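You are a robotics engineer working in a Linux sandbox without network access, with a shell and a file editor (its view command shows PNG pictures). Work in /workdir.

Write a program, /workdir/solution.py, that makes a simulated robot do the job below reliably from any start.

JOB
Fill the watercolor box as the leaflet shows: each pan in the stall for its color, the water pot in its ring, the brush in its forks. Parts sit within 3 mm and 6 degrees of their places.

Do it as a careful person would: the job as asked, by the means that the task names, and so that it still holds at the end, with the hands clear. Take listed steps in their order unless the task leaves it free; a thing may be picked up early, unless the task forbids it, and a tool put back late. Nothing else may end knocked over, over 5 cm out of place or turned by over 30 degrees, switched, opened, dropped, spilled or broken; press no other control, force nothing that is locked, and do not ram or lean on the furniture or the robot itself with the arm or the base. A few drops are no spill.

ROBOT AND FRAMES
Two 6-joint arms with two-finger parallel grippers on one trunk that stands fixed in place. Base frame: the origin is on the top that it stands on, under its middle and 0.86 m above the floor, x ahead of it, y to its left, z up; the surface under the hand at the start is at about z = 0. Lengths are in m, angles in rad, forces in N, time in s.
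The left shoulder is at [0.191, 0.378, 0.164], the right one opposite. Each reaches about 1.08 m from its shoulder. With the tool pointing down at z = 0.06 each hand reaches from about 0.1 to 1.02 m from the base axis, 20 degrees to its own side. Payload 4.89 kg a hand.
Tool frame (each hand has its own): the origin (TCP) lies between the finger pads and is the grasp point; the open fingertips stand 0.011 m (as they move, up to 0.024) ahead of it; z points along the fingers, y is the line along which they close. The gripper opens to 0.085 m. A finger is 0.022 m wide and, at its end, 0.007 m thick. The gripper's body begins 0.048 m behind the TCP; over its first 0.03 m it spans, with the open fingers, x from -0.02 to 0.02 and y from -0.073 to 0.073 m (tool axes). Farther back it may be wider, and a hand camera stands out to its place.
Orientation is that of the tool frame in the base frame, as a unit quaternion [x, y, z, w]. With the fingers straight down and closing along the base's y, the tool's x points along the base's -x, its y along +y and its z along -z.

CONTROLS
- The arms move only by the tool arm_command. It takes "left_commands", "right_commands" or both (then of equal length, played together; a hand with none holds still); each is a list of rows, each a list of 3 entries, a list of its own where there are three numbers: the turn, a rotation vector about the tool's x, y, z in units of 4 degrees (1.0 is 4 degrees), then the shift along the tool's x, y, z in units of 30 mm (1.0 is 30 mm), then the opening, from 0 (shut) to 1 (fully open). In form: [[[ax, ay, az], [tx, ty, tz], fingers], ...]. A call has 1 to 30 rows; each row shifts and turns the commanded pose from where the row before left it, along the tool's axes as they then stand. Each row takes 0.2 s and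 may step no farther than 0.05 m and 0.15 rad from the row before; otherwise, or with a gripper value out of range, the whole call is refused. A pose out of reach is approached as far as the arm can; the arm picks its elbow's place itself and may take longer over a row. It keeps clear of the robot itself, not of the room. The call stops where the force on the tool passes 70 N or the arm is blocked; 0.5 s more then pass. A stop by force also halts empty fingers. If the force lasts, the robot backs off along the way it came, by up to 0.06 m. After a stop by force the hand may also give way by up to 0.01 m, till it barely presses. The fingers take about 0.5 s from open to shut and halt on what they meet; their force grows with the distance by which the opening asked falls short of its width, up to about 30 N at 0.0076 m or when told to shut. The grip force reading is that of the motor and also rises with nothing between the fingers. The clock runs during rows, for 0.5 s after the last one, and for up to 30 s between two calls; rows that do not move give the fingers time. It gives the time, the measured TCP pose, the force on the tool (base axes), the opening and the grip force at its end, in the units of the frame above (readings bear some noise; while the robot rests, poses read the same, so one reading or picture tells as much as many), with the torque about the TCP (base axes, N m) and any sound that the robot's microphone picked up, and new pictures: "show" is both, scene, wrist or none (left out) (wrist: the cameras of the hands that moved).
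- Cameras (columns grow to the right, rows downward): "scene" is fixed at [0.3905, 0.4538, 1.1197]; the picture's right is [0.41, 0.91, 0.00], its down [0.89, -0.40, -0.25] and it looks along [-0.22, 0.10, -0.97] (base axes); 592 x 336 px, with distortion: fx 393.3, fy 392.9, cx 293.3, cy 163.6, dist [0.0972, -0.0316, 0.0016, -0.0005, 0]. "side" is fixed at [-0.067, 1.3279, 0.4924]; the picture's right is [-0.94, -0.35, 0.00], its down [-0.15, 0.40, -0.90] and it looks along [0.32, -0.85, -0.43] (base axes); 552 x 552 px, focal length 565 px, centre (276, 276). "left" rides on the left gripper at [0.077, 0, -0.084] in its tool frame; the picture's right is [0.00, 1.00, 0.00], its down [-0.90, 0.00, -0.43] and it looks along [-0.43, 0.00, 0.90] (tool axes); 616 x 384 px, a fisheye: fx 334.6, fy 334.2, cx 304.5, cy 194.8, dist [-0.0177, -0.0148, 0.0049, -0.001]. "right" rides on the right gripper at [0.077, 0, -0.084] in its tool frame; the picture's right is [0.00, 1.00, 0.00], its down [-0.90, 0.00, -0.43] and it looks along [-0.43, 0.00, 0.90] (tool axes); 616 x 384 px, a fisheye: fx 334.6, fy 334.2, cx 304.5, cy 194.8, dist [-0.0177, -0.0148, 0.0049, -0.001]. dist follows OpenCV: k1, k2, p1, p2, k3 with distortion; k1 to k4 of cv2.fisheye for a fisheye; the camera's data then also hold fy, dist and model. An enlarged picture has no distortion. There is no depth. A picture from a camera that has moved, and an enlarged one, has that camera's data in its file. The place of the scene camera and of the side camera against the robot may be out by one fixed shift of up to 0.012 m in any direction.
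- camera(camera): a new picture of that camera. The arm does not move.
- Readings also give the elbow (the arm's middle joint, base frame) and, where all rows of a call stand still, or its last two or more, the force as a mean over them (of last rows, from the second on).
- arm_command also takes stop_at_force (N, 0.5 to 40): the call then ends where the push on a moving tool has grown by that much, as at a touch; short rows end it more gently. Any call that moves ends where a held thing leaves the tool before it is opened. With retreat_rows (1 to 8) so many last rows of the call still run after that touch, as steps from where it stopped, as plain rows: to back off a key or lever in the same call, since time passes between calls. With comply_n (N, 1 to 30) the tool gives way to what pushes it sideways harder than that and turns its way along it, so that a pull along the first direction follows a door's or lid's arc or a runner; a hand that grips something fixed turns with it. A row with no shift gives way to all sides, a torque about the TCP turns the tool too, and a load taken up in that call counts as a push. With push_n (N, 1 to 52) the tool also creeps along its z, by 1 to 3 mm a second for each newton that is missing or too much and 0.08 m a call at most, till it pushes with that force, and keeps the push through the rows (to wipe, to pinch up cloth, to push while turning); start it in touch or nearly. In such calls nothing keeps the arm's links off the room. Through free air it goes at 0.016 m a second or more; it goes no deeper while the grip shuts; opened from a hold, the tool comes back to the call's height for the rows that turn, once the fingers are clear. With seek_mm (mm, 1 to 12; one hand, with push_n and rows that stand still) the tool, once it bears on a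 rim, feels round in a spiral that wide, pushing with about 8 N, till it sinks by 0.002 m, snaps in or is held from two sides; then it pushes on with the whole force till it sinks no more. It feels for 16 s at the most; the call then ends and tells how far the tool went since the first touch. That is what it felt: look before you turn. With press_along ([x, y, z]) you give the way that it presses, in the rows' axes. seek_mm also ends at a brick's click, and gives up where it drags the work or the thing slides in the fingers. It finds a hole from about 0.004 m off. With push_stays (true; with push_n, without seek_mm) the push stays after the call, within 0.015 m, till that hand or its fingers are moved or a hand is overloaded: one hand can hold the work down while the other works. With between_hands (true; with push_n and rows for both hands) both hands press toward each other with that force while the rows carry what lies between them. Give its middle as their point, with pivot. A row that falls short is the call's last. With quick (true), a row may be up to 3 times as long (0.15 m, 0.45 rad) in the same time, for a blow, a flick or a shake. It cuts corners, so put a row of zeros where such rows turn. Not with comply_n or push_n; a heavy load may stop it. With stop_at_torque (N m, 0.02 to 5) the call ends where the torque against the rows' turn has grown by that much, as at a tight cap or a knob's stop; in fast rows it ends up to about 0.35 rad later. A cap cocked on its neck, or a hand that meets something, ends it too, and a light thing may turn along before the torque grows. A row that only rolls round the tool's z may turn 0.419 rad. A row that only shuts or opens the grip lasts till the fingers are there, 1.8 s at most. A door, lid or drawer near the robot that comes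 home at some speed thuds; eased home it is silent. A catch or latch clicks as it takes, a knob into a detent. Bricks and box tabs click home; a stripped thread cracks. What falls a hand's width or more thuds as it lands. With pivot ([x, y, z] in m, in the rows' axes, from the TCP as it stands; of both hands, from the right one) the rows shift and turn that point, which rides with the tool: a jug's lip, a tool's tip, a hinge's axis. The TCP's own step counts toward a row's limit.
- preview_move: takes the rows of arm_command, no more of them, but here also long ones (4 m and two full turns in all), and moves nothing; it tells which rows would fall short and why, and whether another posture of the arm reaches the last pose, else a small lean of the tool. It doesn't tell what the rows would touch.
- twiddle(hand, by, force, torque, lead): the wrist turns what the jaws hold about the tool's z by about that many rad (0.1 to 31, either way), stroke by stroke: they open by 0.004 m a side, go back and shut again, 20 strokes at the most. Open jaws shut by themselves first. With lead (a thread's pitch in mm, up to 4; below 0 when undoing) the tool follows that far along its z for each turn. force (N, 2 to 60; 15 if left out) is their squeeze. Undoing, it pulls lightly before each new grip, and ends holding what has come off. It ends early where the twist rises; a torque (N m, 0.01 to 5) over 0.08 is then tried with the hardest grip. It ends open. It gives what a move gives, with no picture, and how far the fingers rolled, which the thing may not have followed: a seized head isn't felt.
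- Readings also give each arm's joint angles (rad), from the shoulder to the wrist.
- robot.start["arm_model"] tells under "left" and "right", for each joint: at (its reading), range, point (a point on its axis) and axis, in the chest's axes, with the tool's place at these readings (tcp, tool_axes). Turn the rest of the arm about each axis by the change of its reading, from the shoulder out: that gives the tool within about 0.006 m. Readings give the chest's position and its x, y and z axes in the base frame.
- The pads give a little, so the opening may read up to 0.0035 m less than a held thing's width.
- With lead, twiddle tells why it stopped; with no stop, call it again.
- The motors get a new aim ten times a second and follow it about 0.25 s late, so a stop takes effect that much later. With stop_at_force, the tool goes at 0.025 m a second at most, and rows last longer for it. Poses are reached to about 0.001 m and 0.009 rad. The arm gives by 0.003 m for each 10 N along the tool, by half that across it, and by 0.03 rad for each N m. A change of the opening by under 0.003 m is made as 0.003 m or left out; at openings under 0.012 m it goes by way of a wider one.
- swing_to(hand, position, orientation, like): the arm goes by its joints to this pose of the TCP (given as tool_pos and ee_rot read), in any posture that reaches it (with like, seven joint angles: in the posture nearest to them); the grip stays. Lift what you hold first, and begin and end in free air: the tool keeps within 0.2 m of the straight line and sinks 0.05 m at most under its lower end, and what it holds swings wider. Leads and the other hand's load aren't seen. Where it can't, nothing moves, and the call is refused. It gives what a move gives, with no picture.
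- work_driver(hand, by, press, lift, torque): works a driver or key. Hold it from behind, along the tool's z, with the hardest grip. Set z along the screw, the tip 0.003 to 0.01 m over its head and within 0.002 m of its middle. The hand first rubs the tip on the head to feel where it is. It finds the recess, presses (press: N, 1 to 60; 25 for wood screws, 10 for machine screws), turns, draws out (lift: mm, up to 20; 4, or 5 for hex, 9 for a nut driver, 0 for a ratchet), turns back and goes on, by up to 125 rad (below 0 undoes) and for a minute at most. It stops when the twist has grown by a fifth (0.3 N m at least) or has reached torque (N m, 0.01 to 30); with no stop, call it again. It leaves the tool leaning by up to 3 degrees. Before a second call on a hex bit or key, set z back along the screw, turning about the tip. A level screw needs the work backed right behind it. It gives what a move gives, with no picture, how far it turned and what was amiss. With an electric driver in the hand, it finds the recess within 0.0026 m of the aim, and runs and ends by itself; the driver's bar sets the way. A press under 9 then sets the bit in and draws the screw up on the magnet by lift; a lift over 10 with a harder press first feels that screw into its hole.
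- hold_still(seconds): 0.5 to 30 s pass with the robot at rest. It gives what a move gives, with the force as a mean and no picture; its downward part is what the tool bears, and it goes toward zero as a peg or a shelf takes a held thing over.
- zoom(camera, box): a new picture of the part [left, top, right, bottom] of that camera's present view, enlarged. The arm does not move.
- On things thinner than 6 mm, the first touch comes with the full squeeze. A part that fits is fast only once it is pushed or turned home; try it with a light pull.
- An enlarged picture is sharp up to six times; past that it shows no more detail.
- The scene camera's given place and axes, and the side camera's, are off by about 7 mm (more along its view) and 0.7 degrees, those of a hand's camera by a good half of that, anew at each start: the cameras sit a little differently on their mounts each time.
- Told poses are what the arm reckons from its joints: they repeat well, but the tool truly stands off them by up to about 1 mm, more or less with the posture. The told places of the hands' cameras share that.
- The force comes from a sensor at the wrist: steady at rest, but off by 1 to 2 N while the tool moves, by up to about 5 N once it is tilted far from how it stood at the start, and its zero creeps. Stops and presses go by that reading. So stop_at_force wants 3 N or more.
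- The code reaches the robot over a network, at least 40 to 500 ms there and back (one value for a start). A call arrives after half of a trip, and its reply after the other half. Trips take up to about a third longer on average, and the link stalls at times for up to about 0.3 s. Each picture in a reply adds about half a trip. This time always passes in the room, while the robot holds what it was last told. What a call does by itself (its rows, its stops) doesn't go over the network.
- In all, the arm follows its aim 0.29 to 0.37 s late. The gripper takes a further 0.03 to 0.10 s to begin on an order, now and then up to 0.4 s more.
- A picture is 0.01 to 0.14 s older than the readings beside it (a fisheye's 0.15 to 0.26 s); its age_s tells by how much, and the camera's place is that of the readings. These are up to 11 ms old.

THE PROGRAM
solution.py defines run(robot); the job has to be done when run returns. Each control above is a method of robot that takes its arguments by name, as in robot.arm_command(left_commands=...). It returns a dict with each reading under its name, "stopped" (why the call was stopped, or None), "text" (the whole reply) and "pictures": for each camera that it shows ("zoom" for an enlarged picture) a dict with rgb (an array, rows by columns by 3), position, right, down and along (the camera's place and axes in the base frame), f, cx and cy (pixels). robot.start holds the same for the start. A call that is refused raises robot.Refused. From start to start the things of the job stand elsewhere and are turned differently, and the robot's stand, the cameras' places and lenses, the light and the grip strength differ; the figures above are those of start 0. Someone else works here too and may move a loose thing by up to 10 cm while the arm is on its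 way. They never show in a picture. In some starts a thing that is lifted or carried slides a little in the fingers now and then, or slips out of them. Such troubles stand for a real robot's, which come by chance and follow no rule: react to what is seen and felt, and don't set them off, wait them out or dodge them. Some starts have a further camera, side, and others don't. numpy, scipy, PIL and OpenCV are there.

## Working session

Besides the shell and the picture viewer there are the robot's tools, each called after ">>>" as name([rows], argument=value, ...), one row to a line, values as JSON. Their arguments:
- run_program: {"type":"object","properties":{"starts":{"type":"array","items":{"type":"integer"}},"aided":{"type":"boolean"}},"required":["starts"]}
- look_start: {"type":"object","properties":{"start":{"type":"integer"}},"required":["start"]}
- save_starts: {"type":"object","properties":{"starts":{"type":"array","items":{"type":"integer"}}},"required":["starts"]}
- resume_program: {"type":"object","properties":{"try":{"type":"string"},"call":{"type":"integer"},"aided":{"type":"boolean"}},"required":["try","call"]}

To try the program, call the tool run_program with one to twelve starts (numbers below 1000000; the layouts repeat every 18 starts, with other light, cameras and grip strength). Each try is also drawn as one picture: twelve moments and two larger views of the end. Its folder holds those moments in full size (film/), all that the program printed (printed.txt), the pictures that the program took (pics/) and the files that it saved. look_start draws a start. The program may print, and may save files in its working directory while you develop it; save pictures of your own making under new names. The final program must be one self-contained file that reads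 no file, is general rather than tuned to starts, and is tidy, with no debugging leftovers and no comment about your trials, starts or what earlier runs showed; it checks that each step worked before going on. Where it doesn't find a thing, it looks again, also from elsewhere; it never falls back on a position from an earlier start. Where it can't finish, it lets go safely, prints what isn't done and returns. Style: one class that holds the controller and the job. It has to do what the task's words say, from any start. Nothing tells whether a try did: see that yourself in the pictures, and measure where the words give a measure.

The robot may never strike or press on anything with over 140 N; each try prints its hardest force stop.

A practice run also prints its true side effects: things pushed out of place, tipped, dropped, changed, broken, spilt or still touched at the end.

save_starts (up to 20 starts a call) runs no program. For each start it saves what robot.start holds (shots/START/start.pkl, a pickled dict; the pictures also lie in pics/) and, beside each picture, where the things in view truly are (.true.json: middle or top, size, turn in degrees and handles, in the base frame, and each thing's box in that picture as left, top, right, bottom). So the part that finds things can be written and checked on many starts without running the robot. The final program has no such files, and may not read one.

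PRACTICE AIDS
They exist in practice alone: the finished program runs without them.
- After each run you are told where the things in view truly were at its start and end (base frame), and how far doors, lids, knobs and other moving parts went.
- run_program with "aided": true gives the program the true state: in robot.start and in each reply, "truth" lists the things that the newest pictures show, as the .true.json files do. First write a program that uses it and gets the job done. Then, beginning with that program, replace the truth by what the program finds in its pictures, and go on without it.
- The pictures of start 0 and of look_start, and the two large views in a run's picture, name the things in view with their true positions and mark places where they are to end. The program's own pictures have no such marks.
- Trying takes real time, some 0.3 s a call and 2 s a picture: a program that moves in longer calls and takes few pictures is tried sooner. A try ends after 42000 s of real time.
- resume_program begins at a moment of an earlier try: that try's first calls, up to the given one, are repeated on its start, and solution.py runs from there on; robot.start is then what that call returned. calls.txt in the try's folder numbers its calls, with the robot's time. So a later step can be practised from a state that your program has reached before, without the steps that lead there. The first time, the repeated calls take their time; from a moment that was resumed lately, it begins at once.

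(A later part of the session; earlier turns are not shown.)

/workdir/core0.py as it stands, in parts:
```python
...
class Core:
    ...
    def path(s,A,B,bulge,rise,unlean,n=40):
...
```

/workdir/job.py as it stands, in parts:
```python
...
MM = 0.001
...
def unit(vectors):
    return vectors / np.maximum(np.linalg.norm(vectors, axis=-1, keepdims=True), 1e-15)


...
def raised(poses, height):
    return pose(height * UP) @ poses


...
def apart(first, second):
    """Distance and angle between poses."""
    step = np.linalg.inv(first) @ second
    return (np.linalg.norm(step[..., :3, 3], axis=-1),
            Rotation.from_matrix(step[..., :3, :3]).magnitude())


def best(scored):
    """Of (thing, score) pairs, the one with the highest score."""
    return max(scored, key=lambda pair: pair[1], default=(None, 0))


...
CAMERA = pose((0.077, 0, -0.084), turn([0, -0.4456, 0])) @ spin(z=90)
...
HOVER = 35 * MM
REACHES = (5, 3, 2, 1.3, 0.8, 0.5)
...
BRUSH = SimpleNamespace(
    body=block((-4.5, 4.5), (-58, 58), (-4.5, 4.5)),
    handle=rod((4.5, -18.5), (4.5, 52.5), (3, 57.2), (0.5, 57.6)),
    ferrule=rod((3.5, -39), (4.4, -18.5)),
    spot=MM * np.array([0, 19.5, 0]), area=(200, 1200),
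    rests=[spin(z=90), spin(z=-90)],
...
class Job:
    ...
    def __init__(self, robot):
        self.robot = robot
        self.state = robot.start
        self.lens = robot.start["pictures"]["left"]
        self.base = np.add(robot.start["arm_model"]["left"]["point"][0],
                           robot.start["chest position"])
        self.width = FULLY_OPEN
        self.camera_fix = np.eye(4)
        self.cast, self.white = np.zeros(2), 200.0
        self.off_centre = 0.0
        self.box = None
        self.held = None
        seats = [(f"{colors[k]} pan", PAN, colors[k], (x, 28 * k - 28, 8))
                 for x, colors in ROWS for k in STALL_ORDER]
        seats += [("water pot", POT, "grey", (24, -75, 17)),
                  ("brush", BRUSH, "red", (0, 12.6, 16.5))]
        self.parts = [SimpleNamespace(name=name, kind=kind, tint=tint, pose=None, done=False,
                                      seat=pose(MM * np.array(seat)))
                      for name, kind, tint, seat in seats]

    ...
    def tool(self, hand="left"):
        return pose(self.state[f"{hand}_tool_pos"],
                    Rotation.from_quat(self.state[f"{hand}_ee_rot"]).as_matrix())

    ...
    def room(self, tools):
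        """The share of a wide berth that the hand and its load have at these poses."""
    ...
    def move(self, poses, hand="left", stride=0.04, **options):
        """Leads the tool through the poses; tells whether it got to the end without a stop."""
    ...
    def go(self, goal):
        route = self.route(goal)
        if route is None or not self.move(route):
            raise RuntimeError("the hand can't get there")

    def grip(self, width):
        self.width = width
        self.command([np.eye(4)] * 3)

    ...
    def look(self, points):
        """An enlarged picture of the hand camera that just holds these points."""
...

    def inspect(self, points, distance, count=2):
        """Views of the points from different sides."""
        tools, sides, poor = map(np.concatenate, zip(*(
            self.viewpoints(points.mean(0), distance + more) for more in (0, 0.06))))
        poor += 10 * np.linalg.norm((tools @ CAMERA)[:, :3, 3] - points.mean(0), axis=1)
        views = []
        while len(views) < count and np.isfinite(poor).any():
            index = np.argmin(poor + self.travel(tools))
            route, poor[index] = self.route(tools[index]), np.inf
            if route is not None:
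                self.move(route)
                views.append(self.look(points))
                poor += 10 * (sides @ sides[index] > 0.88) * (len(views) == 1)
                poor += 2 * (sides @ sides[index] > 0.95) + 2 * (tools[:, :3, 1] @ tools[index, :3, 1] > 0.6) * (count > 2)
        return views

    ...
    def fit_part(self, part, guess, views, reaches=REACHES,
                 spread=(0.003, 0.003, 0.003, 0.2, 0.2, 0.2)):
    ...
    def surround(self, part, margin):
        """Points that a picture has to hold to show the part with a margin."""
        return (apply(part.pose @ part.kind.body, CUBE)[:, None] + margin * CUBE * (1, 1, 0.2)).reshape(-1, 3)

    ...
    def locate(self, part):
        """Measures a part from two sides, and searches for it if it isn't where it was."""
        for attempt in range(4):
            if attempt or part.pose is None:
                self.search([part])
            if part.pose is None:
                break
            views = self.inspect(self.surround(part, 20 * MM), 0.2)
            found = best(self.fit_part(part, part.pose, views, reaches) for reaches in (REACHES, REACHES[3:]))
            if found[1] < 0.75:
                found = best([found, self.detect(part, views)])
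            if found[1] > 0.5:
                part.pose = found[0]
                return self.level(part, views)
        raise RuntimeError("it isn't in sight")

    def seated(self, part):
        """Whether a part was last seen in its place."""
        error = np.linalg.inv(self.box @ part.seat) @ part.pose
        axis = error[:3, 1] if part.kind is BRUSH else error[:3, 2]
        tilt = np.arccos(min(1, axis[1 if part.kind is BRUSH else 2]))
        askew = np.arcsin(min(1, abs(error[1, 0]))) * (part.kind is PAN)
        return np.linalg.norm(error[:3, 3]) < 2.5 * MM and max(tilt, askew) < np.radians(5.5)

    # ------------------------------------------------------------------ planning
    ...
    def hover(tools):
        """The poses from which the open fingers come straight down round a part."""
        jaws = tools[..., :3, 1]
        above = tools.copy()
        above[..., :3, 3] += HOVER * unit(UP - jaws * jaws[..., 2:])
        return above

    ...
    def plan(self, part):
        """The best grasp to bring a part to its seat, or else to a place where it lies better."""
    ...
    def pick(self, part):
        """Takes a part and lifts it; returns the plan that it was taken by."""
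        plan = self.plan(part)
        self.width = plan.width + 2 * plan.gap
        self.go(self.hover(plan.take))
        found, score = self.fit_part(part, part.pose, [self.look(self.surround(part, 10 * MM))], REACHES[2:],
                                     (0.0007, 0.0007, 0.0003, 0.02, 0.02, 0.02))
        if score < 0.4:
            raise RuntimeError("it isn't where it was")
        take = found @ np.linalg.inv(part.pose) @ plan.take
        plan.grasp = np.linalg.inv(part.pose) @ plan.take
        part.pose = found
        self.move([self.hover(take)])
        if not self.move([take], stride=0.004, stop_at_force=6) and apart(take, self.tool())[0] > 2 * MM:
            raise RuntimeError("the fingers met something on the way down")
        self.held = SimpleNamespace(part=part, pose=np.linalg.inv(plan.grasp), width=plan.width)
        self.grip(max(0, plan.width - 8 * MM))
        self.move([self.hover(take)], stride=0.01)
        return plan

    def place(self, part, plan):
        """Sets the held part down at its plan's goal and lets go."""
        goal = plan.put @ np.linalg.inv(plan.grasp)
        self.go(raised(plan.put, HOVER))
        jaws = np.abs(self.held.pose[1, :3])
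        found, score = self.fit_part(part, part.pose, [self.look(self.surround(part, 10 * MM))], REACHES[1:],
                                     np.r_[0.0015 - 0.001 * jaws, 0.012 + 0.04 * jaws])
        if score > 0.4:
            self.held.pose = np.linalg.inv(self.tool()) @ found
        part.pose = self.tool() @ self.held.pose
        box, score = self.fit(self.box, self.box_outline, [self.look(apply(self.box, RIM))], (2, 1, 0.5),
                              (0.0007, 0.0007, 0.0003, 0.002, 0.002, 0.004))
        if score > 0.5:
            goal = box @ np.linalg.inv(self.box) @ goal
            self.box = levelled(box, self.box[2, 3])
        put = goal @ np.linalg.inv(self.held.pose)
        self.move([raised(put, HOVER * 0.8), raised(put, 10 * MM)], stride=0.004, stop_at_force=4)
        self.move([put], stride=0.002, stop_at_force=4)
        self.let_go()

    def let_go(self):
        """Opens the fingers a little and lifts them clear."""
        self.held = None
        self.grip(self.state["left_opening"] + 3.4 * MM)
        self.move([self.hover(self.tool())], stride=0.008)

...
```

```bash
cd /workdir && cp job.py job_v2.py && python - <<'E'
s=open('job.py').read()
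def rep(a,b):
    global s
    assert s.count(a)==1,(s.count(a),a)
    s=s.replace(a,b)
rep('''        self.held = SimpleNamespace(part=part, pose=np.linalg.inv(plan.grasp), width=plan.width)
''','''        self.held = SimpleNamespace(part=part, width=plan.width,
                                    pose=pose((0, self.off_centre, 0)) @ np.linalg.inv(plan.grasp))
''')
rep('''    def place(self, part, plan):
        """Sets the held part down at its plan's goal and lets go."""
        goal = plan.put @ np.linalg.inv(plan.grasp)
        self.go(raised(plan.put, HOVER))
        jaws = np.abs(self.held.pose[1, :3])
        found, score = self.fit_part(part, part.pose, [self.look(self.surround(part, 10 * MM))], REACHES[1:],
                                     np.r_[0.0015 - 0.001 * jaws, 0.012 + 0.04 * jaws])
        if score > 0.4:
            self.held.pose = np.linalg.inv(self.tool()) @ found
        part.pose = self.tool() @ self.held.pose
''','''    def measure_hold(self, part):
        """Measures how the held part sits in the fingers, in which it may have slid or turned."""
        views, jaws = [self.look(self.surround(part, 15 * MM))], np.abs(self.held.pose[1, :3])
        firm = self.fit_part(part, part.pose, views, REACHES[2:],
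                             np.r_[0.0012 - 0.0007 * jaws, 0.012 + 0.015 * jaws])
        slid = self.fit_part(part, part.pose, views, REACHES,
                             np.r_[0.005 - 0.0046 * jaws, 0.012 + 0.2 * jaws])
        found, score = best([firm, (slid[0], slid[1] - 0.1)])
        if score > 0.4:
            self.held.pose = np.linalg.inv(self.tool()) @ found
            self.off_centre += 0.4 * (self.held.pose[1, 3] - self.off_centre)
        part.pose = self.tool() @ self.held.pose

    def place(self, part, plan):
        """Sets the held part down at its plan's goal and lets go."""
        goal = plan.put @ np.linalg.inv(plan.grasp)
        self.go(raised(plan.put, HOVER))
        self.measure_hold(part)
''')
rep('''        self.held = None
        self.grip(self.width)
        if self.state["left_opening"] > self.width + 2.5 * MM:
            self.move([raised(self.tool(), 10 * MM - self.tool()[2, 3])], stride=0.004, stop_at_force=4)
        self.let_go()
''','''        self.held = None
        self.grip(self.width)
        if self.state["left_opening"] > self.width + 2.5 * MM:
            self.move([raised(self.tool(), 10 * MM - self.tool()[2, 3])], stride=0.004, stop_at_force=4)
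            self.let_go()
        elif self.room(self.tool()[None])[0] < 1:
            self.move([self.hover(self.tool())], stride=0.008)
''')
rep('''    def inspect(self, points, distance, count=2):
        """Views of the points from different sides."""
''','''    def inspect(self, points, distance, count=2, lengthwise=np.zeros(3)):
        """Views of the points from different sides; along a rod, sides don't count as different."""
''')
rep('''        poor += 10 * np.linalg.norm((tools @ CAMERA)[:, :3, 3] - points.mean(0), axis=1)
''','''        poor += 10 * np.linalg.norm((tools @ CAMERA)[:, :3, 3] - points.mean(0), axis=1)
        sides = unit(sides - np.outer(sides @ lengthwise, lengthwise))
''')
rep('''            views = self.inspect(self.surround(part, 20 * MM), 0.2)
            found = best(self.fit_part(part, part.pose, views, reaches) for reaches in (REACHES, REACHES[3:]))
''','''            views = self.inspect(self.surround(part, 20 * MM), 0.2, 2, part.pose[:3, 1] * (part.kind is BRUSH))
            seats = self.box @ part.seat @ part.kind.alike
            distances, angles = apart(seats, part.pose)
            starts = [part.pose] + [seats[angles.argmin()]] * int(distances[0] < 10 * MM)
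            found = best(self.fit_part(part, start, views, reaches)
                         for start in starts for reaches in (REACHES, REACHES[3:]))
''')
rep('''        return np.linalg.norm(error[:3, 3]) < 2.5 * MM and max(tilt, askew) < np.radians(5.5)
''','''        return (np.linalg.norm(error[:3, 3]) < 2.6 * MM
                and max(tilt, askew) < np.radians(2.5 if part.kind is BRUSH else 5))
''')
open('job.py','w').write(s)
E
cat p1.py; timeout 550 python p1.py q 0 3 14 2>&1 | tail -45
```

```text
from dev import *
import sys
R=pickle.load(open('viz/Ra.pkl','rb'))+pickle.load(open('viz/Rb.pkl','rb'))
def yl(T):
    z=T[:3,2];return np.degrees(np.arctan2(-T[0,1],T[1,1])),np.degrees(np.arcsin(T[2,0]))
def layout(k):
    J=Job(SimpleNamespace(start=start(k)));J.box=pose((.23065,.52,.012))
    J.fit_part=lambda p,g,*a:(g,1)
    for p in J.parts:
        r=[x for x in R if x[0]==k and x[1]==p.name]
        if r: p.pose=r[0][4]; J.level(p,[])
    return J
def at(J,T,w): J.state=dict(J.state,left_tool_pos=T[:3,3],left_ee_rot=Rotation.from_matrix(T[:3,:3]).as_quat(),left_opening=w)
if __name__=='__main__':
  for k in map(int,sys.argv[2:]):
    J=layout(k);n=0;t0=time.time();worst=0
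    for p in J.parts:
        if p.pose is None: continue
        for i in range(4):
            t=time.time()
            try: pl=J.plan(p)
            except RuntimeError as e: print(k,p.name,e,p.pose[:3,3]);break
            at(J,J.hover(pl.take),pl.width);J.held=SimpleNamespace(part=p,pose=np.linalg.inv(pl.take)@p.pose)
            r=J.route(raised(pl.put,HOVER));J.held=None
            tot=sum(pl.dbg);n+=1
            if sys.argv[1]=='v' or r is None or tot>7 or not pl.direct: print(k,p.name[:6],(p.pose[:3,3]*1000).round(),'direct' if pl.direct else 'STAGE',pl.width,pl.gap,np.array(pl.dbg),np.round(yl(pl.take)),np.round(yl(pl.put)),'NOROUTE' if r is None else round(r[:,2,3].max()-r[0,2,3],2),'%.1fs'%(time.time()-t))
            p.pose=pl.goal;at(J,raised(pl.put,HOVER),pl.width)
            if pl.direct: p.done=True;p.pose=J.box@p.seat;break
    print(k,'moves',n,'%.0fs'%(time.time()-t0))
0 water  [267. 728.  25.] STAGE 0.038 0.006 [0.   1.54 0.65 2.54] [106. -40.] [90. 50.] 0.0 11.9s
0 moves 13 23s
3 purple [414. 715.   7.] STAGE 0.036000000000000004 0.006 [0.11 1.49 0.51 1.64] [-179.   46.] [-90.  35.] 0.13 2.4s
3 moves 13 19s
14 moves 12 20s
```

```bash
cd /workdir && cat > mk.sh <<'E'
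#!/bin/sh
# dev build: job.py + logging subclass in one file
( cat job.py; echo; echo; grep -v -e '^import job' -e '^from job import' -e '^sys.path.insert' devrun.py ) > solution.py
python -c "import ast;ast.parse(open('solution.py').read())" && wc -l solution.py
E
chmod +x mk.sh && ./mk.sh
```

```text
1122 solution.py
```

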